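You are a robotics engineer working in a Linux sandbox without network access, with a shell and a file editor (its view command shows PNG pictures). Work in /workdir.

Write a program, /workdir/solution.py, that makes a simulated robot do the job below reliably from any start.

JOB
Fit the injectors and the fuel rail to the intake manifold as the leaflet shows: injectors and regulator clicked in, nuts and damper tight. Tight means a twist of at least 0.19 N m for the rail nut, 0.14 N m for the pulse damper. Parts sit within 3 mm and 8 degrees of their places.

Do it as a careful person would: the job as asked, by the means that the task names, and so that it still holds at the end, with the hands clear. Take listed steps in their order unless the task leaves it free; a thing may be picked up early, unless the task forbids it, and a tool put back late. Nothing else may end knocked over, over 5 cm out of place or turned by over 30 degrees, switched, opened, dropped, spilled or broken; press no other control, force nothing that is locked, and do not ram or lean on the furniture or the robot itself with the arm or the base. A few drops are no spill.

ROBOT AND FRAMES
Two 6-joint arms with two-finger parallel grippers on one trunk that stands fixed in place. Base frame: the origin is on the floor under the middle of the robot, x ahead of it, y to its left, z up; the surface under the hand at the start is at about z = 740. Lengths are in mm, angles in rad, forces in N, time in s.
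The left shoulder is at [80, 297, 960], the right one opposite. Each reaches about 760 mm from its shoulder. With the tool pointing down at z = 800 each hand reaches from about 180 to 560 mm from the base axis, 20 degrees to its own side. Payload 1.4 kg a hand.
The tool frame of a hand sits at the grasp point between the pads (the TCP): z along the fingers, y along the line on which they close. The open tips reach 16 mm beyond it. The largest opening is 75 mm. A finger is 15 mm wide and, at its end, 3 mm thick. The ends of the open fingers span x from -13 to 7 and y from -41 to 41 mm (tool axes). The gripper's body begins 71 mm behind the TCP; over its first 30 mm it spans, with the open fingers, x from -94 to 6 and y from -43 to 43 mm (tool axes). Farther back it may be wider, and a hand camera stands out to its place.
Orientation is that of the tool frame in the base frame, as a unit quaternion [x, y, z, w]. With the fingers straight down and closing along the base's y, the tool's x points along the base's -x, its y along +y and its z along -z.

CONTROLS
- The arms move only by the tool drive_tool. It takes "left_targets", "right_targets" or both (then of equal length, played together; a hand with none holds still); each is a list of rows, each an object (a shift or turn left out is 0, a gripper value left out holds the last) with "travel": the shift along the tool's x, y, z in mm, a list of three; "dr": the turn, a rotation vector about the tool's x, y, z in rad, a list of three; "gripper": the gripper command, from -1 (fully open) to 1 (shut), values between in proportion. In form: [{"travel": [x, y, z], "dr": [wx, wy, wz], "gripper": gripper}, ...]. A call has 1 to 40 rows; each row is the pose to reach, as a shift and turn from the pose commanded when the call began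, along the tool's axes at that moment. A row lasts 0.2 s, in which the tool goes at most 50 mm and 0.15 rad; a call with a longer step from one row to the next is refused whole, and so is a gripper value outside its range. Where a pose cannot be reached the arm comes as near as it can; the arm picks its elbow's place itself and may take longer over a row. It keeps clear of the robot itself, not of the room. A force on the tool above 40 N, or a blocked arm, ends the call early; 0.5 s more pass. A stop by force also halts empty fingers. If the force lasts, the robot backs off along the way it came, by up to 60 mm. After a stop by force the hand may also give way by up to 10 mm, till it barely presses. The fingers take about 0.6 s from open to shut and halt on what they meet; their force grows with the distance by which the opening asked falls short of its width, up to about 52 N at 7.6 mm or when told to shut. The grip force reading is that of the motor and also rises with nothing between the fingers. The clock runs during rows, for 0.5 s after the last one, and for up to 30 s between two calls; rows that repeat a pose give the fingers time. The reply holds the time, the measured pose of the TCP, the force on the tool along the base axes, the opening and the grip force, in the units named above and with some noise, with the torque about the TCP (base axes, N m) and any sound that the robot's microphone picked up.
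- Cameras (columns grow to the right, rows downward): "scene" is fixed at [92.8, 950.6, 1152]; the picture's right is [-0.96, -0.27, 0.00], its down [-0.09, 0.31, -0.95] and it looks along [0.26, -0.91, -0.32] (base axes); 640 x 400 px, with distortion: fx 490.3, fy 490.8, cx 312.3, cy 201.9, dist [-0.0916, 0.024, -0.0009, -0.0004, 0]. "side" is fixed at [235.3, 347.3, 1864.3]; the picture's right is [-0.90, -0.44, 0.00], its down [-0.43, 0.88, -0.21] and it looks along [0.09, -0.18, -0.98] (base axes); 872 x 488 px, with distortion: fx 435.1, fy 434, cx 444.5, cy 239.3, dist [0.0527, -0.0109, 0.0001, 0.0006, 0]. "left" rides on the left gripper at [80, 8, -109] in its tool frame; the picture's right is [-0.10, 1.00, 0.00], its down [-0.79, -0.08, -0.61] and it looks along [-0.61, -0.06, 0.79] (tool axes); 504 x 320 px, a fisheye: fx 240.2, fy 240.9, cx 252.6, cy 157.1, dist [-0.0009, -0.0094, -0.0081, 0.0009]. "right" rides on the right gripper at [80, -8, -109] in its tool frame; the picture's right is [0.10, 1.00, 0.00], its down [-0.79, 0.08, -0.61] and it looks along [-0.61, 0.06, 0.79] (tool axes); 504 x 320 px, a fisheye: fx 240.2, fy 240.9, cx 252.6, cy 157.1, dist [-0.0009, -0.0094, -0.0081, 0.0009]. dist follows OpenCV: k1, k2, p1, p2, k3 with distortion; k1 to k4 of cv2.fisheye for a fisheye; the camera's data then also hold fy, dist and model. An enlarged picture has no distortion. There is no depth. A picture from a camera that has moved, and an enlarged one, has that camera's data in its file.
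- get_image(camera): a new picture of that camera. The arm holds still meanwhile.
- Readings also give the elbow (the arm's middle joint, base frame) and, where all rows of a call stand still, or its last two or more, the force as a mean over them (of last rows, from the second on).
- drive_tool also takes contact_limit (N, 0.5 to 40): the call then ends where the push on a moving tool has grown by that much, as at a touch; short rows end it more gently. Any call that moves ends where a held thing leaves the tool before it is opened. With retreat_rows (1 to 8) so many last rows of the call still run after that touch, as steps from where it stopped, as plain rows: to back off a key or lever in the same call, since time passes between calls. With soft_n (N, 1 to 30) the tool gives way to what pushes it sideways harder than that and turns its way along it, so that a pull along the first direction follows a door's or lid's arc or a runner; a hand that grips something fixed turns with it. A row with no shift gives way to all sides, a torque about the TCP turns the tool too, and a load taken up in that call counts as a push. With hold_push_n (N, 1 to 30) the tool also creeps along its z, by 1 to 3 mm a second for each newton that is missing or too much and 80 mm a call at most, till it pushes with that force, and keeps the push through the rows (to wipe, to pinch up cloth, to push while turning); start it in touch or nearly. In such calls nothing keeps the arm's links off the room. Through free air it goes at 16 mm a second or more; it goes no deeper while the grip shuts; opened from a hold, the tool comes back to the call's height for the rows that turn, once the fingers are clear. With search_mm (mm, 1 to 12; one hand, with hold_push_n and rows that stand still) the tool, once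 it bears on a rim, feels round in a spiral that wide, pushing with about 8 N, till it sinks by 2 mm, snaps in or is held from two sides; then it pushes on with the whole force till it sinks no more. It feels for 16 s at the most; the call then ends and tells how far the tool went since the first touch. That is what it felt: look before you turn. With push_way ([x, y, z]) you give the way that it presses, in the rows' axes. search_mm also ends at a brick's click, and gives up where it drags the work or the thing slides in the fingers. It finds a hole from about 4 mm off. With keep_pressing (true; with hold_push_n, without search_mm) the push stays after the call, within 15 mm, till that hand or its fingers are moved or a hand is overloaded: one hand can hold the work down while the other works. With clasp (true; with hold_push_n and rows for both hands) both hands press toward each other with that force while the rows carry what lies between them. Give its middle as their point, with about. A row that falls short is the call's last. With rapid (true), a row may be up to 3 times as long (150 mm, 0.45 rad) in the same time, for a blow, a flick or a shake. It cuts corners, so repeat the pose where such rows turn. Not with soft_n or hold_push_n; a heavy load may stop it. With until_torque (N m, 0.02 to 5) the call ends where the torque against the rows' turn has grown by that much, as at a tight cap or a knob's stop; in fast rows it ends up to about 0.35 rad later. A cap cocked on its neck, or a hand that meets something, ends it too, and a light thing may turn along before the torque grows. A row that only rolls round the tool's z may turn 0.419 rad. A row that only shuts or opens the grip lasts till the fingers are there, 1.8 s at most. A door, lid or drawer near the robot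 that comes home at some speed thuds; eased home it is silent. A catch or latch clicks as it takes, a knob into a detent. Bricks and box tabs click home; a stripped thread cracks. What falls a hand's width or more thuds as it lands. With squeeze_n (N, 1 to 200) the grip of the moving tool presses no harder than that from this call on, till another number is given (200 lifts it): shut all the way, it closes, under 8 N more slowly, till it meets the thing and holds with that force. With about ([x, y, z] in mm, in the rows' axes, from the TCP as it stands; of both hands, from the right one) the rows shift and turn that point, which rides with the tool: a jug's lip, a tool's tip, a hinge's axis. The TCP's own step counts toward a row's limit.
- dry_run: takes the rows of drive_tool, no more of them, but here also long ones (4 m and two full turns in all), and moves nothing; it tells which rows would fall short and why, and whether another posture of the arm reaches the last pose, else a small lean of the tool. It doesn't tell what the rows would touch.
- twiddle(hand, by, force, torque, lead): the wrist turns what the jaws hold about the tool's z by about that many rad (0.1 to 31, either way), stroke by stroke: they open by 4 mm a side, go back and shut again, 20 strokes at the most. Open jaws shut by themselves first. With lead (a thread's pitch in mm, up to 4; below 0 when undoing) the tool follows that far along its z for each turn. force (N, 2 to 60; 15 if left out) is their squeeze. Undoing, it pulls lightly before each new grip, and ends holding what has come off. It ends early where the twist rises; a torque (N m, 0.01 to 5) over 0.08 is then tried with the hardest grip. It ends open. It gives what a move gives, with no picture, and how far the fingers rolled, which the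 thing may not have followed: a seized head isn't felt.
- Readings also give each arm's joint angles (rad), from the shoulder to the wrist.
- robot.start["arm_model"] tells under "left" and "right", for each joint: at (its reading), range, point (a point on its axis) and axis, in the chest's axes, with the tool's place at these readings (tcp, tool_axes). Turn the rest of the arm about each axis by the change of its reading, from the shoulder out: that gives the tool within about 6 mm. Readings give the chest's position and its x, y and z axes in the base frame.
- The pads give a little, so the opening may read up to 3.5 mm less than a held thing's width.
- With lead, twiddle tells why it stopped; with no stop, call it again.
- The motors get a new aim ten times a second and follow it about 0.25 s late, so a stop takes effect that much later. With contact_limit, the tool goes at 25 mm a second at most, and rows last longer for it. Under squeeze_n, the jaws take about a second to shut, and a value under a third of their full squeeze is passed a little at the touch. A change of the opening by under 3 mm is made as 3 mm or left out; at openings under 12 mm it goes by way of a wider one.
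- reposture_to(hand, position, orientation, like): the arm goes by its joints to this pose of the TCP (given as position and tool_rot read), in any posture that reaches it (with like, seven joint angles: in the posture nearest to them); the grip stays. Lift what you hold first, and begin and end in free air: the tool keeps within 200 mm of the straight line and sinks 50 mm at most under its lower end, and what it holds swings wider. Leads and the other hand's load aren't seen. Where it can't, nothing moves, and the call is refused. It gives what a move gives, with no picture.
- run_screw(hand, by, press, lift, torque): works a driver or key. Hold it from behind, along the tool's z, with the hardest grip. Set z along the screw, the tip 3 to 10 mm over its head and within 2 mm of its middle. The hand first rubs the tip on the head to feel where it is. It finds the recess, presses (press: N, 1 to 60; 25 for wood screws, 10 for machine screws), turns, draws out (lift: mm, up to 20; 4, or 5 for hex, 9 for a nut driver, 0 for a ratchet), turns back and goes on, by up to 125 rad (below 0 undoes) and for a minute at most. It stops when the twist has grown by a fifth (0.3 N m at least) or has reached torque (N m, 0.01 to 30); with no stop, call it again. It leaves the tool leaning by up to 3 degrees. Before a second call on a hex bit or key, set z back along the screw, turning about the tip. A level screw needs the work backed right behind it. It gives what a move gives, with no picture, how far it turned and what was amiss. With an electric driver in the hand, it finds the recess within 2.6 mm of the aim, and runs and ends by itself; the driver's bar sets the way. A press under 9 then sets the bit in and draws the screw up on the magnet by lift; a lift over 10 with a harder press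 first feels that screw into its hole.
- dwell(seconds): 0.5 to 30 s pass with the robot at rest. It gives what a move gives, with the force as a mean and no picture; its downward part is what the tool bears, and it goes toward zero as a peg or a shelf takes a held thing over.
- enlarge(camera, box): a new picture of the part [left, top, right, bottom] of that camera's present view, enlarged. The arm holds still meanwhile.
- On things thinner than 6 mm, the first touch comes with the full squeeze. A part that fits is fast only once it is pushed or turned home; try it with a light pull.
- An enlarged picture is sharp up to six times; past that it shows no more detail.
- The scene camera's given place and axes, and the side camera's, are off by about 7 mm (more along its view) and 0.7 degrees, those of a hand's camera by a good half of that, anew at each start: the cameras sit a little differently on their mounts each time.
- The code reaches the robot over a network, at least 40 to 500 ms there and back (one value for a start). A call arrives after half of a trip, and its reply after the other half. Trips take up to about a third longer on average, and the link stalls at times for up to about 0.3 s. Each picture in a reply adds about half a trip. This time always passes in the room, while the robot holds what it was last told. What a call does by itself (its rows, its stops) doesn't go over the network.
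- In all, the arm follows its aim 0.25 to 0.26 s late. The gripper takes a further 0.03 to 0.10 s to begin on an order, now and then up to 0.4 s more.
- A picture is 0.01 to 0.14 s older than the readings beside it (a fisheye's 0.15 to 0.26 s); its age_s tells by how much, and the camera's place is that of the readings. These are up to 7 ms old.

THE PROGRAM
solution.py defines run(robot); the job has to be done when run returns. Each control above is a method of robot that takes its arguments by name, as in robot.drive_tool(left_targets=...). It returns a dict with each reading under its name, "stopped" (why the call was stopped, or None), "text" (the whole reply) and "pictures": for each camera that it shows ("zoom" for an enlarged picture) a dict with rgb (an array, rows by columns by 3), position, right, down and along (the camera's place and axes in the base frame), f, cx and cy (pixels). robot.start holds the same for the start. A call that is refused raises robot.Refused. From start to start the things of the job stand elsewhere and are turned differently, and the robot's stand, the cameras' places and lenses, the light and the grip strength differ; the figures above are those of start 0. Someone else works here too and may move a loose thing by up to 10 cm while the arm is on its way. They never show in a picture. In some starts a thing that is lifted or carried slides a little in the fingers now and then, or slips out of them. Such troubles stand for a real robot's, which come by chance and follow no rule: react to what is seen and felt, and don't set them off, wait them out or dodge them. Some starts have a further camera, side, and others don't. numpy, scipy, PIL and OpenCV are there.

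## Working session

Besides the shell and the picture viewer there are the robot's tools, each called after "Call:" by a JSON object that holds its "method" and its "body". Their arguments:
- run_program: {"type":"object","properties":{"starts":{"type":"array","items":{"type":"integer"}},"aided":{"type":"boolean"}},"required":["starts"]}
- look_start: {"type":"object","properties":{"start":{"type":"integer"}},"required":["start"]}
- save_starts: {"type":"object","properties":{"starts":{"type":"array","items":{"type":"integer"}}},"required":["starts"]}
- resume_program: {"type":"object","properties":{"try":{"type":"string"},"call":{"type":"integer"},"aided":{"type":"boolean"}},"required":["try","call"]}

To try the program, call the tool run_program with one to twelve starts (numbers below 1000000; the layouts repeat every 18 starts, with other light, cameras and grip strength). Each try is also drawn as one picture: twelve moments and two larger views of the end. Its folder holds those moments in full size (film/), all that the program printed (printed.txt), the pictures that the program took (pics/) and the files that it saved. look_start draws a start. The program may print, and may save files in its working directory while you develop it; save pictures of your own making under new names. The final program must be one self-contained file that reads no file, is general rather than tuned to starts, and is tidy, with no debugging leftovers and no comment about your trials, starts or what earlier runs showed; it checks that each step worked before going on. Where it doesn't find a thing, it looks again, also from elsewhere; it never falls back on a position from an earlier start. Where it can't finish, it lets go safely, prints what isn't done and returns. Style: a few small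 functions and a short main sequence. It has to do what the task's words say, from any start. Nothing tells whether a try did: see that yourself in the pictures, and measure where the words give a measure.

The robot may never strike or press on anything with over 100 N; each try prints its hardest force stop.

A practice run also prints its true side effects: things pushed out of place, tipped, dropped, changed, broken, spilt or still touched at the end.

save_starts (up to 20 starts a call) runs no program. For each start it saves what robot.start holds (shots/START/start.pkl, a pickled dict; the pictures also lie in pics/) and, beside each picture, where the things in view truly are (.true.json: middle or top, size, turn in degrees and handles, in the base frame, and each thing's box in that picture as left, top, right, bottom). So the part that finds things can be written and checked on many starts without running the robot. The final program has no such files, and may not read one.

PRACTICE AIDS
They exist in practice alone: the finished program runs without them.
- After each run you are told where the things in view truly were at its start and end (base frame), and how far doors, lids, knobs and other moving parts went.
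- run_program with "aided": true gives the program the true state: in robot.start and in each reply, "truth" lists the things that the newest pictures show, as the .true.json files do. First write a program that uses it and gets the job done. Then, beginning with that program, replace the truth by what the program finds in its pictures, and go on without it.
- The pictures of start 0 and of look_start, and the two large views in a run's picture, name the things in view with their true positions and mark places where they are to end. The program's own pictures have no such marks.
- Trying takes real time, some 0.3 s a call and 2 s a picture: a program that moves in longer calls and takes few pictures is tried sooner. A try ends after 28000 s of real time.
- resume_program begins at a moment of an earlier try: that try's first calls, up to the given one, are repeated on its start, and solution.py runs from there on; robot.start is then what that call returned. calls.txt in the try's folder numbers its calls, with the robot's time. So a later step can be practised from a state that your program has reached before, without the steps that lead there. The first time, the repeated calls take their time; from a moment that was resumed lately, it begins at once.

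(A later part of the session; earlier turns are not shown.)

```bash
cd /workdir; cat src/f_sight.py src/g_find.py
```

```text
# ---------------------------------------------------------------- finding things

@functools.lru_cache(maxsize=8)
def edge_maps(view, blur):
    """For each of eight directions, how much more of an edge across it each pixel is than its surroundings."""
    dx, dy = (cv2.Sobel(view.smooth, cv2.CV_32F, *order) / 4 for order in ((1, 0), (0, 1)))
    xx, xy, yy = ((a * b).sum(-1) for a, b in ((dx, dx), (dx, dy), (dy, dy)))
    maps = []
    for a in np.arange(8) * np.pi / 8:
        share = (xx * np.cos(a) ** 2 + xy * np.sin(2 * a) + yy * np.sin(a) ** 2) / (xx + yy + 1e-9)
        edge = (share ** 3 * (xx + yy) / (xx + yy + 0.04)).astype(np.float32)
        maps.append(cv2.GaussianBlur(edge, (0, 0), blur) - cv2.blur(edge, (41, 41)))
    return np.array(maps)


def screens_for(view, but):
    """What may hide a thing in a view, with poses in the camera's frame."""
    back = inverse(view.at)
    others = [(thing.shape, back @ thing.at) for thing in view.arm.things if thing is not but]
    other_hand = view.arm.other
    return view.hand + others + [(shape, back @ other_hand.at) for shape in (fingers(round(other_hand.gap)), HAND_BODY)]


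def edge_scores(view, maps, outline, pixels):
    """How well an outline lies on edges, for many places in the picture of its points."""
    bins = np.round(np.arctan2(outline.normal[:, 1], outline.normal[:, 0]) * 8 / np.pi).astype(int) % 8
    whole = np.clip(pixels.round().astype(int), 0, view.size - 1)
    return (maps[bins, whole[..., 1], whole[..., 0]] * view.inside(pixels)).sum(-1) / (len(bins) + 5)


def sureness(outlines):
    sure = np.concatenate([outline.sure for outline in outlines])
    return sure.sum() / (len(sure) + 8)


def first_sight(view, manifold, reach):
    """The sureness, pose and doubt of a camera, when both it and the manifold's place are hardly known."""
    maps, guesses, fits = edge_maps(view, 2.2), [], []
    shifts = grid(np.arange(-reach, reach, 4.5), np.arange(-1.4 * reach, 1.4 * reach, 4.5), [0])
    for yaw in np.arange(-0.24, 0.25, 0.04):
        at = manifold.at @ upright([0, 0, 0], yaw)
        outline = Outline(view, manifold.shape, inverse(view.at) @ at, step=14)
        scores = edge_scores(view, maps, outline, view.project(apply(at, outline.points) + shifts[:, None]))
        guesses += [(scores[i], shifted(at, shifts[i])) for i in np.argsort(-scores)[:60]]
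    for _, at in apart(guesses, 25)[:8]:
        camera = manifold.at @ inverse(at) @ view.at
        swings = [difference(camera, turned(camera, axis * 1e-3, manifold.middle)) * 70 for axis in np.eye(3)]
        root = np.transpose([*np.eye(6)[:3] * 12, *swings])
        numbers, doubt, outlines = fit(
            lambda x: [(view, manifold.shape, inverse(nudged(camera, root @ x)) @ manifold.at, view.hand)],
            np.ones(6), [22, 16, 10, 5])
        fits.append((sureness(outlines), nudged(camera, root @ numbers), root @ doubt @ root.T))
    return max(fits, key=lambda found: found[0])


def apart(guesses, gap):
    """The best guesses (score, pose), without those that lie near a better one."""
    kept = []
    for score, at in sorted(guesses, key=lambda guess: -guess[0]):
        if all(norm(at[:3, 3] - other[:3, 3]) + 40 * norm(at[:3, :3] - other[:3, :3]) > gap for _, other in kept):
            kept.append((score, at))
    return kept


def play_of(thing, spread=None):
    """The axes, in a thing's frame, along and about which its pose is in doubt, and by how much."""
    if not thing.arm:
        return pose(thing.shape.middle), spread or [0.8, 0.8, 0.5, 0.002, 0.025, 0.004]
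    tool, spine = inverse(thing.hold), thing.kind.spine[:3, 2]
    axes = frame(apply(tool, PINCH), spine, np.cross(tool[:3, 1], spine))
    return axes, [3, 1, 5, 0.01, 0.05, 0.004] if thing.kind is RAIL else [2, 1, 2, 0.02, 0.06, 0.04]


def measure(views, thing=None, spread=None, good=0.52):
    """Fits the cameras, and a thing, to the manifold and to what is fitted to it, all at once. Tells how well.

    It starts anew from elsewhere, some times, till the fit is good.
    """
    arms, things = list(dict.fromkeys(view.arm for view in views)), views[0].arm.things
    free = [other for other in things if other is thing or other.fitted and other.kind is RAIL]
    shown = [things[0], *free] + [other for other in things if other.fitted and other.kind is INJECTOR and other not in free]
    roots, plays = [arm.root() for arm in arms], [play_of(other, spread if other is thing else None) for other in free]
    screens = {(view, other): screens_for(view, other) for view in views for other in shown}

    def poses(x):
        steps = iter(x.reshape(-1, 6))
        at = {arm: nudged(arm.at @ arm.mount, root @ next(steps)) for arm, root in zip(arms, roots)}
        for other, (axes, _) in zip(free, plays):
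            base = other.seat if other.fitted else other.rest
            base = at[other.arm] @ inverse(other.arm.mount) @ other.hold if other.arm else base
            at[other] = base @ nudged(axes, next(steps)) @ inverse(axes)
        return at

    def placed(x):
        at = poses(x)
        backs = {arm: inverse(at[arm]) for arm in arms}
        return [(view, other.shape, backs[view.arm] @ at.get(other, other.rest), screens[view, other])
                for view in views for other in shown]

    def attempt(spans, start=None):
        numbers, doubt, outlines = fit(placed, spread, spans, start)
        groups = [[o for o in outlines if o.view.arm is arm and o.shape is not (thing and thing.shape)] for arm in arms]
        groups += [outlines[shown.index(thing)::len(shown)]] if thing else []
        return [sureness(group) for group in groups], numbers, doubt

    spread, wide = np.concatenate([np.ones(6 * len(arms))] + [play for _, play in plays]), [9, 5, 2.5, 1.2]
    things_still = np.where(np.arange(len(spread)) < 6 * len(arms), 1, 0.02)
    found = [attempt([1.5, 1.2], fit(placed, spread * things_still, wide[:3])[0]), attempt(wide)]
    for count, start in enumerate([*np.random.default_rng(0).normal(0, spread, (8, len(spread))), None]):
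        sure, numbers, doubt = max(found, key=lambda one: min(one[0]) + one[0][-1])
        if start is None or min(sure) > 0.52 and sure[-1] > good:
            break
        found.append(attempt(wide[1:], numbers + start * (things_still < 1)) if count % 2 else attempt(wide, start))
    if min(sure) > 0.38:
        at = poses(numbers)
        for i, (arm, root) in enumerate(zip(arms, roots)):
            arm.learn(at[arm], root @ doubt[6 * i:6 * i + 6, 6 * i:6 * i + 6] @ root.T)
        for other in free:
            other.rest, other.hold = at[other], inverse(other.arm.at) @ at[other] if other.arm else None
        for view in views:
            view.at = at[view.arm]
    return min(sure)


def twist_of(views, thing):
    """By how much a thing is turned about its axis from its known pose, going by the part that sticks out of it."""
    stub, yaws, scores = Shape(thing.shape[-1]), np.arange(-30, 31) * 0.02, 0
    for view in (view for view in views if view.model != "fisheye"):
        local, maps = inverse(view.at) @ thing.at, edge_maps(view, 1.5)
        screens = screens_for(view, thing) + [(Shape(*thing.shape[:-1]), local)]
        outlines = [Outline(view, stub, local @ upright(0 * Z, yaw), screens, 1.5) for yaw in yaws]
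        scores = scores + np.array([edge_scores(view, maps, outline, outline.origin) for outline in outlines])
    return yaws[np.argmax(scores)] if np.ndim(scores) else 0.0


def pictures(arm, points, size):
    """A whole picture, and enlarged ones of those points that the camera can see."""
    arm.rest()
    whole = arm.picture()
    return [whole] + [arm.picture(point, size) for point in np.array(points)[in_sight(whole, points)]]


def fit_mount(arm):
    """Learns from the fingers' outlines how the camera sits on the hand."""
    views = []
    for gap in (22, 75):
        arm.jaws(gap)
        arm.rest()
        views.append((arm.picture(apply(arm.at, [-8, 0, 0]), 125), fingers(round(arm.gap, 1))))
    mount = arm.mount
    numbers, _, outlines = fit(lambda x: [(view, shape, inverse(nudged(mount, x)), [], 1.0) for view, shape in views],
                               [3] * 3 + [0.005] * 3, [8, 4, 1.8, 1])
    if sureness(outlines) > 0.4:
        arm.mount = nudged(mount, numbers)


# ---------------------------------------------------------------- finding loose things

# Each colour's ranges of hue, saturation and brightness, measured from the manifold's grey.
COLOURS = {"green": (135, 161, 0.33, 9, -9, 9), "red": (-8, 20, 0.4, 9, -9, 9), "orange": (25, 44, 0.48, 9, -9, 9),
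           "wood": (43, 72, 0.2, 0.75, -9, 9), "gold": (63, 110, 0.5, 1.3, -9, 9), "yellow": (70, 95, 1.1, 9, -9, 9),
           "black": (-180, 180, 0, 0.35, -9, -0.9), "dark": (-180, 180, 0, 0.35, -9, -0.55),
           "white": (-180, 180, 0, 0.15, 0.05, 9)}
BASES = (MANIFOLD, SEAL_BOARD, FITTINGS_BOARD, RAIL_REST)


@functools.lru_cache(maxsize=64)
def open_pixels(view):
    """Which pixels the hand does not cover."""
    mask, (shape, local) = np.ones(view.rgb.shape[:2], np.float32), view.hand[0]
    for solid in shape:
        cv2.fillConvexPoly(mask, cv2.convexHull(view.pixels(apply(local, solid.corners)).astype(np.int32)), 0)
    return mask


@functools.lru_cache(maxsize=64)
def coloured(view, colour):
    r, g, b = np.moveaxis(view.smooth - view.arm.grey, -1, 0)
    values = np.degrees(np.arctan2(g - b, r - g)), np.hypot(g - b, r - g), (r + g + b) / 3
    ranges = np.reshape(COLOURS[colour], (3, 2))
    return open_pixels(view) * np.all([(v >= low) & (v <= high) for v, (low, high) in zip(values, ranges)], axis=0)


def in_sight(view, points):
    pixels = view.project(points)
    return view.inside(pixels, 2) & (sample(open_pixels(view), pixels[None])[0] > 0.5)


def first_hit(things, starts, rays):
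    """Where rays that run downward meet the table or what stands on it as a base."""
    heights = np.arange(TABLE + 75, TABLE - 0.5, -1.0)
    points = starts[..., None, :] + rays[..., None, :] * ((heights - starts[..., 2:]) / rays[..., 2:])[..., None]
    hit = points[..., 2] <= TABLE
    for thing in things:
        if thing.kind in BASES:
            hit |= (thing.shape.distance(apply(inverse(thing.at), points.reshape(-1, 3)), 1) <= 0).reshape(hit.shape)
    return points[np.arange(len(points)), hit.argmax(-1)]


def ground(things, points):
    return first_hit(things, np.reshape(points, (-1, 3)), -Z)[:, 2]


def spots(view, kind, count=6):
    """The likeliest places of a thing of this kind, by its colour, that no known thing explains."""
    things, eye = view.arm.things, view.at[:3, 3]
    middle = view.rays(view.size * [0.5, 0.2 if view.model == "fisheye" else 0.5])[0]
    size = view.focal[0] * min(kind.paint.std(0).max() * 0.7, 30) * max(-middle[2], 0.3) / (eye[2] - TABLE)
    share = cv2.GaussianBlur(coloured(view, kind.colour), (0, 0), size)
    tops = (share == ndimage.maximum_filter(share, int(3 * size) + 3)) & (share > 0.08)
    pixels = np.argwhere(tops)[np.argsort(-share[tops])][:80, ::-1]
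    rays = view.rays(np.vstack([view.centre, pixels]))[1:]
    rays = rays[view.inside(pixels, 2) & (rays[:, 2] < -0.3)]
    hits = first_hit(things, eye, rays)
    places = hits + rays * apply(kind.rests[0], kind.paint)[:, 2].mean() / rays[:, 2:]
    free = (np.abs(apply(inverse(things[0].at), places)[:, :2] - [115, 0]) < [325, 650]).all(1)
    for thing in things:
        local = [apply(inverse(thing.at), points) for points in (places, hits)]
        if thing.kind.colour == kind.colour:
            free &= ~thing.shape.hides(local[1], apply(inverse(thing.at), eye)) & (thing.shape.distance(local[1], 10) > 3)
        if thing.kind not in BASES:
            free &= thing.shape.distance(local[0], 10) > 2
    return places[free][:count]


def grain_of(kind):
    return float(np.clip(kind.shape.reach / 24, 0.9, 6))


def scan(view, kind, place, rests, yaws=(-np.pi, np.pi)):
    """Guesses (score, pose) of how a thing of the kind rests with its coloured part near a place."""
    grain, scale = grain_of(kind), view.focal[0] / norm(place - view.at[:3, 3])
    edges = edge_maps(view, round(max(grain * scale * 0.8, 1) * 2) / 2)
    colour = cv2.GaussianBlur(coloured(view, kind.colour), (0, 0), max(grain * scale * 0.5, 0.7))
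    shifts, painted = grid(*[np.arange(-10, 11) * grain] * 2), []
    level = np.median(ground(view.arm.things, place + grid([-4, 0, 4], [-4, 0, 4], [0])))

    def pixels(points):
        here = view.project(points)
        return here + np.tensordot(shifts, [view.project(points + axis) - here for axis in (X, Y)], 1)

    for rest in rests:
        twins = max(1, sum(rest[2, :3] @ twin[:3, :3] @ rest[2, :3] > 0.999 for twin in kind.twins))
        step = 2.5 * grain / kind.shape.reach if twins < 12 else 7
        for yaw in np.arange(yaws[0], min(yaws[1], yaws[0] + 2 * np.pi / twins), step):
            at = upright(Z * level, yaw) @ rest
            at = shifted(at, (place - apply(at, kind.paint).mean(0)) * [1, 1, 0])
            painted.append((sample(colour, pixels(apply(at, kind.paint))).mean(1), at))
    enough, guesses = 0.7 * max(shares.max() for shares, _ in painted), []
    for shares, at in painted:
        if shares.max() >= enough:
            outline = Outline(view, kind.shape, inverse(view.at) @ at, step=2.2 * grain)
            scores = edge_scores(view, edges, outline, pixels(apply(at, outline.points))) + 0.15 * shares
            guesses.append((scores.max(), shifted(at, np.r_[shifts[scores.argmax()], 0])))
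    return apart(guesses, 8 * grain)


def refine(views, thing, spread, spans, axes=None, play=1.5):
    """Fits a thing's pose, which is in doubt by a spread along and about some axes. Returns its quality and pose.

    Pictures taken from elsewhere than the first may each be off by some play.
    """
    shape, at, middle = thing.shape, thing.at, thing.middle
    axes = pose(middle) if axes is None else axes
    screens = [screens_for(view, thing) for view in views]
    apart_from_first = [norm(view.at[:3, 3] - views[0].at[:3, 3]) > 5 for view in views]

    def moved(x):
        return nudged(axes, x[:6]) @ inverse(axes) @ at

    def placed(x):
        offsets = iter(x[6:].reshape(-1, 3))
        return [(view, shape, inverse(view.at) @ shifted(moved(x), next(offsets) if off else 0), hiding)
                for view, off, hiding in zip(views, apart_from_first, screens)]

    numbers, _, outlines = fit(placed, np.r_[spread, [play] * 3 * sum(apart_from_first)], spans)
    return sureness(outlines) * min(1, 0.5 + tint(views, thing, moved(numbers))), moved(numbers)


def tint(views, thing, at):
    """The share of a thing's coloured part that shows its colour."""
    points, shares = apply(at, thing.kind.paint), []
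    for view in views:
        seen = in_sight(view, points)
        for other in view.arm.things:
            if other is not thing:
                seen &= ~other.shape.hides(*[apply(inverse(other.at), p) for p in (points, view.at[:3, 3])])
        shares += list(sample(coloured(view, thing.kind.colour), view.project(points)[None])[0][seen])
    return sum(shares) / (len(shares) + 3)


def identify(views, kind, guesses, known=(0, None)):
    """The best quality and pose that a thing of the kind has, of some guesses and one that is known."""
    grain, slack = grain_of(kind), 0.25 if kind in (INJECTOR, REGULATOR) else 0.06 if kind is RAIL else 0.012
    spread, found = [3 * grain, 3 * grain, 2 + 20 * slack, slack, slack, 0.2], [known]
    for _, at in guesses:
        points = apply(at, kind.skin)
        best = sorted(views, key=lambda view: -in_sight(view, points).mean() / norm(view.at[:3, 3] - at[:3, 3]))[:4]
        found.append(refine(best, Thing(kind, at), spread, [3 * grain, 1.8 * grain, 0.7 * grain]))
    return max(found, key=lambda pair: pair[0])


def find_large(views, kind):
    """The best quality and pose of a large thing, from whole pictures."""
    seeds = [(view, place) for view in views for place in spots(view, kind, 2)]
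    ring = kind.shape.reach * 0.8 * spun(12)[:, :3, 0]
    seeds.sort(key=lambda seed: seed[0].rays(seed[0].project(seed[1]))[0, 2] - in_sight(seed[0], seed[1] + ring).mean())
    chosen = []
    for view, place in seeds:
        if sum(norm(place - other) < 100 for _, other in chosen) < 2:
            chosen.append((view, place))
    return identify(views, kind, [guess for view, place in chosen[:6] for guess in scan(view, kind, place, kind.rests)[:2]])


def find_leaflet(views, manifold):
    places = apply(manifold.at, grid([280, 380], [-180, -60, 60, 180], [140]))
    best = sorted(views, key=lambda view: -in_sight(view, places - [70, 0, 130]).sum())[:2]
    guesses = [guess for view in best for place in places for guess in scan(view, LEAFLET, place, LEAFLET.rests, (-0.5, 0.5))]
    return identify(views, LEAFLET, apart(guesses, 40)[:6])
```

```bash
cd /workdir; cat src/h_survey.py src/i_plan.py
```

```text
# ---------------------------------------------------------------- the bench and what is on it

SEEN = 0.5
LARGE = {SEAL_BOARD: 0.4, FITTINGS_BOARD: 0.4, RAIL: 0.45, RAIL_REST: 0.5, LEAFLET: 0.4}
PARTS = {SEAL: 4, INJECTOR: 4, SPACER: 2, NUT: 2, REGULATOR: 1, DAMPER: 1, RAIL: 1, DRIVER: 1}
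PINS = {SEAL: (SEAL_BOARD, [(-85, 48), (-61, 16), (-85, -16), (-61, -48)]),
        SPACER: (FITTINGS_BOARD, [(-75, 45.5), (-75, -4.5)]), NUT: (FITTINGS_BOARD, [(-15, 45.5), (-15, -4.5)]),
        DAMPER: (FITTINGS_BOARD, [(-45, -47)]), DRIVER: (FITTINGS_BOARD, [(69.5, -42)])}
LEANING = {INJECTOR: [lying(10 + 35 * abs(slope) - 40 * slope, slope, roll)
                      for slope in (-0.7, -0.35, 0, 0.35, 0.7) for roll in np.arange(8) * np.pi / 4],
           REGULATOR: [lying(20 - 20 * slope, slope, roll) for slope in (-0.8, 0.3) for roll in np.arange(8) * np.pi / 4]}


class Bench:
    """The two arms and the things that are known."""

    def __init__(self, robot):
        self.manifold = Thing(MANIFOLD, pose([480, -10, TABLE]))
        self.things, self.last_seen = [self.manifold], {}
        self.arms = [Arm(robot, side, self.things) for side in ("left", "right")]
        self.arms[0].other, self.arms[1].other = self.arms[::-1]

    def all(self, kind):
        return [thing for thing in self.things if thing.kind is kind]

    def nearest_arms(self, point):
        return sorted(self.arms, key=lambda arm: norm(arm.shoulder[:3, 3] - point))


@contextlib.contextmanager
def keeping_high(arm):
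    """Keeps the arm over the height of whatever may lie on the table."""
    unknown = Thing(Kind("unknown", Box([200, -600, 0], [900, 900, 140])), pose(Z * TABLE))
    arm.things.append(unknown)
    try:
        yield unknown
    finally:
        arm.things.remove(unknown)


def view_from_above(arm, point, distance, slope, tried=()):
    with keeping_high(arm) as unknown:
        return go_and_see(arm, point, distance, slope, tried, unknown)


def first_look(arm, manifold, anchor):
    """Finds the manifold. The anchor arm says where it stands; the other learns where it is itself."""
    for out, across, tilt in ((370, 110, 0.15), (400, 180, 0.3), (330, 60, 0.1)):
        with keeping_high(arm):
            move(arm, pose([out, across * arm.sign, 1040], turn(-Z * 0.35 * arm.sign) @ DOWN @ turn(-Y * tilt)))
        arm.rest()
        view = arm.picture()
        sure, camera, doubt = first_sight(view, manifold, 150 if anchor else 70)
        if sure > SEEN:
            off = (apply(view.at @ inverse(camera), manifold.middle) - manifold.middle) * [anchor, anchor, 0]
            manifold.rest = shifted(manifold.rest, off)
            arm.doubt[:2, :2] += np.eye(2) * (30 if anchor else 10) ** 2
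            return arm.learn(shifted(camera, off), doubt)
    raise Trouble("the manifold is not to be seen")


def calibrate(arm, manifold, anchor):
    """Learns the arm's errors and its camera's grey from the manifold. Returns the pictures."""
    first_look(arm, manifold, anchor)
    point, views = apply(manifold.at, [20, 60 * arm.sign, 40]), []
    for slope in (0.8, 1.3, 0.6):
        if view_from_above(arm, point, 300, slope, [view.at[:3, 3] for view in views] + [arm.at[:3, 3]]):
            whole, *enlarged = pictures(arm, [point], 260)
            measure([whole, *enlarged])
            views.append(whole)
    casting = apply(manifold.at, np.r_[grid([-10, 10], range(-150, 150, 10), [37]), grid([100, 112], range(-150, 140, 10), [66])])
    arm.grey = np.median(np.vstack([sample(view.smooth, view.project(casting)[None])[0][in_sight(view, casting)]
                                    for view in views]), 0)
    if anchor:
        off = np.r_[-arm.error[:2], 0]
        arm.error[:2], manifold.rest = 0, shifted(manifold.rest, off)
        arm.set_read(arm.read)
        for view in views:
            view.at = shifted(view.at, off)
    return views


def sweep(arm, slope=1.3):
    """Wide pictures of the arm's half of the table."""
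    views = []
    for x, y in ((340, 120), (340, 380), (540, 430), (720, 400), (620, 200)):
        if view_from_above(arm, np.array([x, y * arm.sign, TABLE + 10]), 350, slope):
            arm.rest()
            views.append(arm.picture())
    return views


def survey(bench):
    """Calibrates the arms and finds the large things, then the small ones."""
    views = []
    for arm in bench.arms:
        with keeping_high(arm):
            park(arm)
        fit_mount(arm)
    for arm in bench.arms:
        views += calibrate(arm, bench.manifold, arm is bench.arms[0]) + sweep(arm)
        with keeping_high(arm):
            park(arm)
    for kind in LARGE:
        search(bench, kind, views)
    for kind in (DRIVER, SPACER, NUT, DAMPER, REGULATOR, SEAL, INJECTOR):
        search(bench, kind, views, on_pins(bench, kind))
    for kind, count in PARTS.items():
        if len(bench.all(kind)) < count:
            with contextlib.suppress(Trouble):
                look_for(bench, kind)


def on_pins(bench, kind):
    """The places on the boards that are meant for things of the kind."""
    board_kind, pins = PINS.get(kind, (None, []))
    return [apply(board.at, [way * x, way * y, BOARD_TOP + kind.paint[:, 2].mean()]) for board in bench.all(board_kind)
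            for way in np.sign(board.at[0, 0]) * np.array([1, -1]) for x, y in pins]


def likely_places(kind, views):
    """Where the colour of a kind shows, first where it does in most pictures."""
    seen = np.vstack([np.zeros((0, 3))] + [spots(view, kind) for view in views])
    for _ in range(8):
        if len(seen):
            near = norm(seen[:, None] - seen, axis=-1) < 25
            crowd = near[near.sum(1).argmax()]
            yield np.median(seen[crowd], 0)
            seen = seen[~crowd]


def grounded(bench, kind, at):
    """A thing that has been seen at a pose, raised a little if that has it sunk into the ground."""
    points = apply(at, kind.skin)
    return Thing(kind, shifted(at, Z * np.clip(ground(bench.things, points).min() - points[:, 2].min(), 0, 5)))


def search(bench, kind, views, places=()):
    """Finds things of the kind at some places or where wide pictures hint at them. Tells whether all are known."""
    if kind in LARGE:
        quality, at = find_leaflet(views, bench.manifold) if kind is LEAFLET else find_large(views, kind)
        bench.things += [grounded(bench, kind, at)] if quality > LARGE[kind] else []
        return bool(bench.all(kind))
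    for place in itertools.chain(places, likely_places(kind, views)):
        if all(thing.shape.distance(apply(inverse(thing.at), [place]))[0] > 6 for thing in bench.all(kind)):
            quality, at = inspect(bench, kind, place)
            if quality > SEEN and all(norm(apply(at, kind.shape.middle) - thing.middle) > 10 for thing in bench.all(kind)):
                bench.things.append(grounded(bench, kind, at))
        if len(bench.all(kind)) >= PARTS[kind]:
            return True
    return False


def look_for(bench, kind, near=None):
    """Looks for missing things of a kind: round a place, then all over the table, each time from other sides."""
    tried = []
    for slope in (1.3, 1.0, 0.8) if near is not None else ():
        for arm in bench.nearest_arms(near):
            park(arm.other)
            if view_from_above(arm, np.r_[near[:2], TABLE + 20], 300, slope, tried):
                views = pictures(arm, [np.r_[near[:2], TABLE + 20]], 300)
                tried.append(views[0].at[:3, 3])
                if search(bench, kind, views):
                    return
                break
    for slope, arm in itertools.product((1.0, 1.45, 0.7), bench.arms):
        park(arm.other)
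        if search(bench, kind, sweep(arm, slope), on_pins(bench, kind)):
            return
    raise Trouble(f"a {kind.name} is not to be found")


def close_view(bench, place, size, tried):
    """An enlarged picture of a place, from where an arm is if that will do, else from a new side."""
    around = place + grid([-15, 15], [-15, 15], [5])
    for arm in bench.nearest_arms(place):
        camera = arm.at @ arm.mount
        local = apply(inverse(camera), around)
        near = norm(local, axis=1).max() < 280 and (unit(local)[:, 2] > 0.85).all()
        if tried or not near or fingers(round(arm.gap)).hides(apply(arm.mount, local), arm.mount[:3, 3]).any():
            park(arm.other)
            if not go_and_see(arm, place, 200, 1.15, tried):
                continue
            arm.rest()
        return arm.picture(place, size)


def recognise(views, kind, place, before):
    """The best quality and pose of a thing of the kind near a place, given the best one so far."""
    best = identify(views, kind, scan(views[0], kind, place, kind.rests)[:3] + ([before] if before[0] else []))
    for spot in spots(views[0], kind, 3):
        if best[0] < SEEN and 6 < norm(spot - place) < 45:
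            best = identify(views, kind, scan(views[0], kind, spot, kind.rests)[:2], best)
    if kind in LEANING and len(views) > 1 and 0.25 < best[0] < 0.56:
        heading = np.arctan2(best[1][1, 2], best[1][0, 2])
        for yaw in (heading, heading + np.pi):
            guesses = scan(views[0], kind, apply(best[1], kind.paint).mean(0), LEANING[kind], (yaw - 0.45, yaw + 0.45))
            best = identify(views, kind, guesses[:3], best)
    return best


def inspect(bench, kind, place):
    """The best quality and pose of a thing of the kind at a place. What can lean is seen from two sides."""
    views, best = [], (0, None)
    while len(views) < 3:
        view = close_view(bench, place, 2 * kind.shape.reach + 60, [view.at[:3, 3] for view in views])
        if view is None:
            break
        views.insert(0, view)
        best = recognise(views, kind, place, best)
        if best[0] < 0.25 or best[0] > SEEN and (kind not in LEANING or len(views) > 1):
            break
        place = apply(best[1], kind.paint).mean(0)
    return best


# ---------------------------------------------------------------- choosing grips

BACK, SLACK, LIFT = 40.0, 14.0, 30.0
PASSING, SHIFTING, NEVER = 4.0, 100.0, np.inf


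@functools.lru_cache(maxsize=None)
def hand_shape(width):
    """The hand with its fingers anywhere between gripping a width and standing open round it."""
    return Shape(*fingers(width), *fingers(width + SLACK / 2)[:4], *fingers(width + SLACK), *HAND_BODY)


@functools.lru_cache(maxsize=None)
def grasps(kind, shallow=False):
    """The tool's poses, in a thing's frame, in which the fingers can grip it, and the widths that they grip.

    Shallow grasps come in finer steps, and their fingertips reach only just past the thing's spine.
    """
    tilts = np.arange(-20, 21, 2 - shallow) * 0.15 if kind.sides > 1 or shallow else np.arange(-1, 10) * 0.15
    sides, tools, widths = spun(48 if shallow and kind.sides > 4 else kind.sides), [], []
    for (height, width), side, tilt in itertools.product(kind.stations, sides, tilts):
        out = shallow * np.sign(tilt) * (5.5 * abs(np.sin(tilt)) + 6 * abs(np.cos(tilt)) - 3.5)
        tool = kind.spine @ side @ pose([-out, 0, height], DOWN @ turn(-Y * tilt)) @ pose(-PINCH)
        if hand_shape(width).distance(apply(inverse(tool), kind.skin), 1).min() > -0.4:
            tools.append(tool)
            widths.append(width)
    return np.array(tools), np.array(widths, float)


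def strain(arm, *stages):
    """What it costs the arm to take the tool through some poses, of which there may be many alternatives."""
    ease = np.min([leeway(arm.angles(tools)) for tools in stages], 0)
    return np.where(ease > 0.05, 0.12 / np.maximum(ease, 0.05), NEVER)


def effort(arm, thing, tools, widths, lift):
    """What it costs to grip or let go of a resting thing, for each of many poses of the tool."""
    stages = [tools, tools @ pose(-Z * BACK), shifted(tools, Z * lift)]
    cost, widths = strain(arm, *stages), np.broadcast_to(widths, tools.shape[:-2])
    solids, room = obstacles(arm, thing, False), np.full(cost.shape, 25.0)
    for width in np.unique(widths):
        for stage, gap in zip([tools] + stages, np.round([width, width + SLACK, width + SLACK, width])):
            live = (cost < NEVER) & (widths == width) & (room > -1)
            if live.any():
                room[live] = np.minimum(room[live], room_for(arm, arm.angles(stage[live]), gap, solids))
    lean = np.arccos(np.clip(-tools[..., 2, 2], -1, 1))
    for mishap in arm.mishaps:
        cost = cost + 8 * np.exp(-(((tools - mishap) / [0.4, 0.4, 0.4, 30]) ** 2).sum((-1, -2)))
    return np.where(room > -1, cost + 5 / (np.maximum(room, -1) + 2) + lean ** 2, NEVER)


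@functools.lru_cache(maxsize=None)
def meeting_poses():
    """Poses in the air between the arms, in which a thing's middle may change hands."""
    chance = np.random.default_rng(0)
    return pose(chance.uniform([300, -70, 930], [480, 70, 1080], (1200, 3)), Rotation.random(1200, chance).as_matrix())


def meeting_strain(arm, tools):
    """The strain of an arm that meets the other one; it keeps high and to its own side."""
    rear = apply(tools, [[-43, 0, -195], [90, 0, -120]])
    fine = (rear[..., 2].min(-1) > TABLE + 200) & (rear[..., 0, 1] * arm.sign > 40)
    cost = np.full(fine.shape, NEVER)
    cost[fine] = strain(arm, tools[fine], tools[fine] @ pose(-Z * BACK))
    return cost


def handovers(arm, kind, grasp, width):
    """For each grasp of the other arm, the cost of taking over a thing that is held so, and the thing's pose."""
    tools, widths = grasps(kind)
    places = meeting_poses() @ pose(-kind.shape.middle)
    giving = meeting_strain(arm, places @ grasp)
    best = np.argsort(giving)[:150]
    costs = giving[best, None] + meeting_strain(arm.other, places[best, None] @ tools)
    cost = costs.min(0) + PASSING
    for taken in np.unique(widths):
        live = (cost < NEVER) & (widths == taken)
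        for gap in (taken, taken + SLACK):
            hand, needs = hand_points(gap)
            if live.any():
                room = clearance(apply(tools[live], hand), needs, [(hand_shape(width), grasp)], floor=-np.inf)
                cost[live] += np.where(room > 2, 4 / np.maximum(room, 2), NEVER)
            live &= cost < NEVER
    return cost, places[best[costs.argmin(0)]]


def free_spots(bench, thing):
    """Places before the manifold, or on it, where a small thing can stand for the other arm to take."""
    points = apply(bench.manifold.at, grid(range(-150, 1, 15), range(-176, 177, 22), [400]))
    ring = (thing.shape.high[0] + 3) * spun(8)[:, :3, 0]
    levels = ground(bench.things, points[:, None] + ring).reshape(len(points), -1)
    points[:, 2] = levels.max(1)
    others = [(other.shape, other.at) for other in bench.things if other is not thing]
    room = clearance(points[:, None] + grid([0], [0], [30, 60]), 0.0, others, 30)
    cost = np.abs(points[:, 1]) / 50 + points[:, 0] / 100 - room / 4
    return pose([points[i] for i in np.argsort(cost) if np.ptp(levels[i]) < 1 and room[i] > 20][:6])


class Plan:
    """The cheapest ways to bring a thing to one of some seats: at once, or by way of the other hand.

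    A thing that is to be screwed on needs a grip that can turn it by a sweep.
    """

    def __init__(self, bench, thing, seats, lift, sweep=0.0):
        self.bench, self.thing, self.kind, self.lift, self.sweep = bench, thing, thing.kind, lift, sweep
        self.seats = (seats[:, None] @ (spun(24) if len(self.kind.twins) == 6 else self.kind.twins)).reshape(-1, 4, 4)
        self.tools, self.widths = grasps(self.kind)
        self.finish = {arm: self.finishing(arm, self.tools, self.widths).min(0) for arm in bench.arms}
        self.value = dict(self.finish)
        for arm in bench.arms:
            for i in np.argsort(self.finish[arm])[:3]:
                if self.kind.sides > 1 and self.finish[arm][i] < NEVER:
                    further = self.finish[arm][i] + handovers(arm, self.kind, self.tools[i], self.widths[i])[0]
                    self.value[arm.other] = np.minimum(self.value[arm.other], further)

    def finishing(self, arm, tools, widths):
        """For each seat and grasp, the cost of fitting the thing. A soft wrist pushes best from straight over it."""
        costs = [effort(arm, self.thing, (self.seats @ upright(0 * Z, -a))[:, None] @ tools, widths, self.lift)
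                 for a in np.unique([0, self.sweep])]
        wrists = apply(self.seats[:, None] @ tools, [-TCP - 35 * Z])[..., 0, :] - self.seats[:, None, :3, 3]
        return np.max(costs, 0) + (np.arccos(unit(wrists)[..., 2]) / 0.4) ** 3

    def stands(self):
        """Poses in which the thing can be set down, and the cost of going on from there."""
        stands = (free_spots(self.bench, self.thing)[:, None] @ self.kind.twins)
        tools = stands[:, :, None] @ self.tools
        return stands, np.min([effort(arm, self.thing, tools, self.widths, LIFT) + self.finish[arm]
                               for arm in self.bench.arms], (0, 2, 3))

    def passing(self, arm, grasp, width):
        """The cheapest way to a new grip: its cost, the thing's pose, and the other arm's grasp if it takes over."""
        if self.kind.sides > 1:
            cost, places = handovers(arm, self.kind, grasp, width)
            i = (cost + self.value[arm.other]).argmin()
            return cost[i] + self.value[arm.other][i], places[i], i
        stands, onward = self.stands
        cost = effort(arm, self.thing, stands @ grasp, width, LIFT) + onward[:, None] + PASSING
        return cost.min(), stands.reshape(-1, 4, 4)[cost.argmin()], None

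    def pick(self, thing, shallow=False):
        """The cheapest way to take up a thing, if only to shift it: its cost, the arm, the grasp and its width."""
        (tools, widths), options, best = grasps(self.kind, shallow), [], (NEVER, None, None, None)
        for arm in self.bench.arms:
            cost = effort(arm, thing, thing.at @ self.kind.twins[:, None] @ tools, widths, LIFT) + 10 * shallow
            options += [(cost[twin, i], SHIFTING if shallow else min(self.finish[arm][i], SHIFTING), arm, twin, i)
                        for i, twin in enumerate(cost.argmin(0)) if cost[twin, i] < NEVER]
        least = PASSING + min(value.min() for value in self.value.values())
        options.sort(key=lambda option: option[0] + min(option[1], least))
        for count, (cost, onward, arm, twin, i) in enumerate(options):
            if least < min(onward, best[0] - cost) and count < (12 if best[0] < SHIFTING else 40):
                onward = min(onward, self.passing(arm, tools[i], widths[i])[0])
            if cost + onward < best[0]:
                best = cost + onward, arm, self.kind.twins[twin] @ tools[i], widths[i]
        return best if options or shallow else self.pick(thing, True)
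```

```bash
cd /workdir; cat src/j_handle.py src/k_screw.py
```

```text
# ---------------------------------------------------------------- taking and carrying

def pictures_of(arm, thing):
    arm.rest()
    if thing.kind is RAIL:
        return [arm.picture(), arm.picture(thing.middle, 150)]
    return [arm.picture(thing.middle, 2 * thing.shape.reach + 35)]


def look(arm, thing, doubt):
    """Measures a thing that the hand is about to grip, and which is in doubt by so many mm."""
    views, kind, before = pictures_of(arm, thing), thing.kind, thing.at
    slack = 0.05 if thing.arm or kind in LEANING else 0.012
    quality, at = refine(views, thing, [doubt] * 3 + [slack, slack, 0.06], [2 * doubt, doubt, 1.2])
    if quality < SEEN + 0.05:
        for shift in grid([-1, 1], [-1, 1], [0]) * doubt * 1.5:
            thing.put(shifted(before, shift))
            quality, at = max((quality, at), refine(views, thing, [doubt] * 3 + [0.08] * 3, [3 * doubt, doubt, 1.2]),
                              key=lambda found: found[0])
    thing.put(at if quality > SEEN - 0.1 else before)
    if quality <= SEEN - 0.1:
        raise Lost(thing)


def grip(arm, thing, grasp, width):
    """Shuts the fingers on a thing, looking at it on the way in."""
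    arm.jaws(width + SLACK)
    move(arm, thing.at @ grasp @ pose(-Z * BACK))
    for doubt, back in ((4, 14), (1.5, 0)):
        look(arm, thing, doubt)
        if room_for(arm, arm.angles(thing.at @ grasp)[None], arm.gap, obstacles(arm, thing, False)) < -7:
            raise Trouble(f"there is no room to grip the {thing.kind.name} so")
        arm.slide(thing.at @ grasp @ pose(-Z * back), 0.5, 0.8)
    arm.jaws(0, thing.kind.squeeze)
    if not -5 < arm.gap - width < 3:
        let_go(arm, width)
        raise Trouble(f"the {arm.side} hand did not get the {thing.kind.name}")


def take(arm, thing, grasp, width):
    thing.arm, thing.hold, arm.load, arm.width = arm, inverse(grasp), thing, width


def ease_off(arm):
    arm.push(1)
    arm.drive([arm.angles(shifted(arm.at, Z * 1.5))] * 2)


def let_go(arm, width, rest=None):
    """Opens the fingers and draws the hand back. What it held stays where it is, or comes to a known rest."""
    if arm.load and arm.load.arm is arm:
        arm.load.rest, arm.load.arm = arm.load.at if rest is None else rest, None
    arm.load = None
    arm.jaws(width + SLACK)
    arm.slide(arm.at @ pose(-Z * BACK), 0.6)


def check_hold(arm):
    """Measures how the thing sits in the fingers. From this one side, its distance is hard to tell."""
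    thing, views = arm.load, pictures_of(arm, arm.load)
    (axes, spread), before = play_of(thing), thing.hold
    found = [refine(views, thing, np.multiply(spread, [0.3, 0.3, 0.3, 1, 1, 1]), [5, 2.5, 1], thing.at @ axes)]
    if found[0][0] < SEEN and arm.gap > 3:
        for slip in np.random.default_rng(0).normal(0, spread, (14, 6)) * [2, 0, 2, 0, 4, 1]:
            thing.hold = before @ nudged(axes, slip) @ inverse(axes)
            quality, at = refine(views, thing, spread, [8, 4, 2, 1], thing.at @ axes)
            found.append((quality - 0.05, at))
    quality, at = max(found, key=lambda pair: pair[0])
    thing.hold = inverse(arm.at) @ at
    if arm.gap < 3 or quality < 0.25:
        thing.hold = before
        raise Lost(thing)
    return quality


def lift(arm):
    arm.slide(shifted(arm.at, Z * (LIFT + arm.load.sunk)), 0.4)
    arm.load.sunk = 0.0


def pick_up(arm, thing, grasp, width):
    park(arm.other)
    grip(arm, thing, grasp, width)
    take(arm, thing, grasp, width)
    lift(arm)
    check_hold(arm)


def hand_over(arm, place, grasp, width):
    thing = arm.load
    move(arm, place @ inverse(thing.hold))
    check_hold(arm)
    grip(arm.other, thing, grasp, width)
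    take(arm.other, thing, grasp, width)
    let_go(arm, arm.width)
    park(arm)
    check_hold(arm.other)


def feet(kind, at):
    """The lowest points on a thing's upright axes."""
    points = PORTS if kind is RAIL else np.zeros((1, 3))
    return apply(at, points + Z * kind.shape.high[2] * (at[2, 2] < 0))


def marks_on(thing, at):
    """The points of a thing that are to be looked at closely, and how wide."""
    return apply(at, STUDS + Z * 20 if thing.kind is RAIL else [thing.shape.middle]), min(2 * thing.shape.reach + 50, 190)


def watch(arm, point, thing, tried):
    """Takes the other hand's camera to a side of a thing that has not been tried. Returns the arms that see the thing."""
    if not go_and_see(arm.other, point, 260, 0.55, [(arm.at @ arm.mount)[:3, 3], *tried[-2:]], thing):
        return [arm]
    tried.append((arm.other.at @ arm.other.mount)[:3, 3])
    return [arm, arm.other]


def sight_load(eyes, marks, size, tried):
    """Measures the first arm's load and the manifold together. Returns the arms that have seen them."""
    arm, thing = eyes[0], eyes[0].load
    for _ in range(3):
        views = [view for one in eyes for view in pictures(one, marks, size)]
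        if measure(views, thing) < 0.38:
            check_hold(arm)
            eyes = watch(arm, marks.mean(0), thing, tried)
        elif thing.kind.sides > 4 and abs(twist := twist_of(views, thing)) > 0.05:
            thing.hold = thing.hold @ upright(0 * Z, twist)
        else:
            return eyes
    raise Lost(thing)


def line_up(arm, seat, entry, within, host, aside=0 * Z, tried=None):
    """Brings the held thing to just over where it enters its seat on a host. Returns the seat as it has been measured."""
    thing, kind, spot, tried = arm.load, arm.load.kind, apply(inverse(host.at), seat[:3, 3]), [] if tried is None else tried
    (marks, size), height = marks_on(thing, shifted(seat, Z * entry)), 18 if kind is RAIL else 10
    park(arm.other)
    move(arm, shifted(seat, Z * (entry + height)) @ inverse(thing.hold))
    eyes = watch(arm, np.mean([*feet(kind, seat) + Z * entry, *marks], 0), thing, tried)
    for count in range(12):
        expected = feet(kind, thing.at)
        eyes = sight_load(eyes, marks, size, tried)
        seat = pose(apply(host.at, spot), seat[:3, :3])
        off = feet(kind, thing.at) - feet(kind, seat) - aside
        true = norm(difference(seat, thing.at)[3:]) < 0.05 + 0.005 * count and np.ptp(off[:, 2]) < 3
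        if height < 8 and norm(off[:, :2], axis=1).max() < within + 0.1 * count and true:
            park(arm.other)
            return seat
        height = np.clip(1.5 + norm(feet(kind, thing.at) - expected, axis=1).max(), 2.5, height)
        arm.slide(shifted(seat, Z * (entry + height) + aside) @ inverse(thing.hold), 0.5, 0.5)
    raise Trouble(f"the {kind.name} does not come to rest over its place")


def set_down(arm, place):
    line_up(arm, place, 0, 2, arm.things[0])
    arm.push(4, 2)
    ease_off(arm)
    let_go(arm, arm.width)


def fetch(bench, things, seats, entry, sweep=0.0):
    """Gets one of the things, first those that lie by the seats, into a hand that can fit it. Returns that arm and seat."""
    plan = Plan(bench, things[0], seats, entry + 20, sweep)
    for _ in range(7):
        arm = next((thing.arm for thing in things if thing.arm), None)
        if arm is None:
            (cost, arm, grasp, width), thing = min(
                ((plan.pick(thing), thing) for thing in things),
                key=lambda way: way[0][0] + 3 * min(norm(seats[:, :3, 3] - way[1].middle, axis=1).min(), 100))
            plan.thing, things = thing, [thing]
            if cost == NEVER:
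                break
            pick_up(arm, thing, grasp, width)
        grasp = inverse(arm.load.hold)
        costs = plan.finishing(arm, grasp[None], arm.width)[:, 0]
        onward, place, taking = plan.passing(arm, grasp, arm.width) if costs.min() > PASSING else (NEVER, None, None)
        if costs.min() < onward:
            return arm, plan.seats[costs.argmin()]
        if onward == NEVER:
            break
        if taking is None:
            set_down(arm, place)
        else:
            hand_over(arm, place, plan.tools[taking], plan.widths[taking])
    raise Lost(next((thing for thing in things if thing.arm), things[0]), "cannot be brought to its place as it lies")


# ---------------------------------------------------------------- screwing

LEAD, SIXTH = 1.25 / (2 * np.pi), np.pi / 3
ON_THREAD = [0.3, 0.3, 0.5, 0.02, 0.02, 0.1]


def best_strokes(arm, thing):
    """How well the arm can turn a thing on its thread, in which grasp, and the yaws at which a stroke begins and ends."""
    tools, yaws = grasps(thing.kind)[0], -np.arange(36) * SIXTH / 4
    leans = np.arccos(-tools[:, 2, 2])
    tools = shifted(tools, np.outer(6 * np.sin(leans) + 5.5 * np.cos(leans) - 5.5, Z))
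    q = arm.angles(pose(thing.at[:3, 3] - 6 * Z, turns(Z, yaws))[:, None] @ tools)
    ease, best = leeway(q), (-np.inf,)
    ease[ease > 0.07] *= room_for(arm, q[ease > 0.07], arm.gap, obstacles(arm, thing, False)) > -4
    for steps in (12, 8, 4):
        runs = np.lib.stride_tricks.sliding_window_view(ease, steps + 1, axis=0).min(-1)
        merit = np.where(runs > 0.07, np.minimum(runs, 0.25) - leans ** 2 + 0.05 * steps, -np.inf)
        first, grasp = np.unravel_index(merit.argmax(), merit.shape)
        best = max(best, (merit.max(), tools[grasp], yaws[first], yaws[first + steps]), key=lambda way: way[0])
    return best


def swing(arm, thing, grasp, by, pace, sink=0.0, **options):
    """Turns the hand clockwise round a thing's upright axis; tells whether it was stopped."""
    yaw, shares = yaw_of(arm.at @ inverse(grasp)), np.linspace(0, 1, int(abs(by) / pace) + 2)[1:]
    places = pose(thing.at[:3, 3] - np.outer(shares, Z * sink), turns(Z, yaw - by * shares))
    return arm.drive(arm.angles(places @ grasp), **options)


def tighten(arm, thing, torque, room):
    """Turns on in small steps, by some room at most, till the twist is a torque. Returns the greatest twist."""
    gap, twists = arm.gap, [0]
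    while len(twists) < room / 0.03 and max(twists) < torque and arm.gap < gap + 1:
        arm.drive(arm.angles(turned(arm.at, -Z * 0.03, thing.at[:3, 3])[None].repeat(3, 0)))
        twists.append(arm.moment[2])
    return max(twists)


def screw_down(bench, thing, torque):
    """Screws a thing that has caught its thread down, stroke by stroke, till it is tight. Returns the arm."""
    (merit, *stroke), arm = max(((best_strokes(arm, thing), arm) for arm in bench.arms), key=lambda way: way[0][0])
    if merit == -np.inf:
        raise Trouble(f"there is no room to turn the {thing.kind.name}")
    (grasp, first, last), width = stroke, thing.kind.stations[0][1]
    seat, idle, unseen_turn = thing.seat, [0.05], np.inf
    park(arm.other)
    for count in range(60):
        start = first - (first - yaw_of(thing.at) + 0.1) % SIXTH + 0.1 if thing.kind is NUT else first
        arm.jaws(width + SLACK)
        if count:
            swing(arm, thing, grasp, -2 - wrap(start - yaw_of(arm.at @ inverse(grasp)) - 2), 0.25, rapid=True)
        else:
            move(arm, upright(thing.at[:3, 3], start) @ grasp @ pose(-Z * 20))
        if unseen_turn > 12:
            height = thing.at[2, 3]
            unseen_turn = 0 if measure(pictures(arm, [thing.middle], 70), thing, ON_THREAD) > 0.38 else 10
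            thing.rest = upright([*seat[:2, 3], height], start)
        arm.slide(upright(thing.at[:3, 3], start) @ grasp, 0.5)
        arm.jaws(0)
        pace = 0.09 if thing.at[2, 3] - seat[2, 3] < 1.2 else 0.14
        stopped = swing(arm, thing, grasp, start - last, pace, 0.8, until_torque=0.6 * torque)
        left = wrap(yaw_of(arm.at @ inverse(grasp)) - last - 2) + 2
        needed = np.median(idle) + torque + 0.05
        tight = stopped and tighten(arm, thing, needed + 0.09, min(left + 0.1, 0.7)) > needed
        gone, unseen_turn = start - last - left, unseen_turn + start - last - left
        thing.rest = upright([*seat[:2, 3], max(thing.at[2, 3] - LEAD * gone, seat[2, 3])], yaw_of(arm.at @ inverse(grasp)))
        if tight:
            let_go(arm, width)
            thing.seat = upright(seat[:3, 3], yaw_of(thing.at))
            return arm
        idle += [] if stopped else [arm.moment[2]]
    raise Trouble(f"the {thing.kind.name} does not come tight")
```

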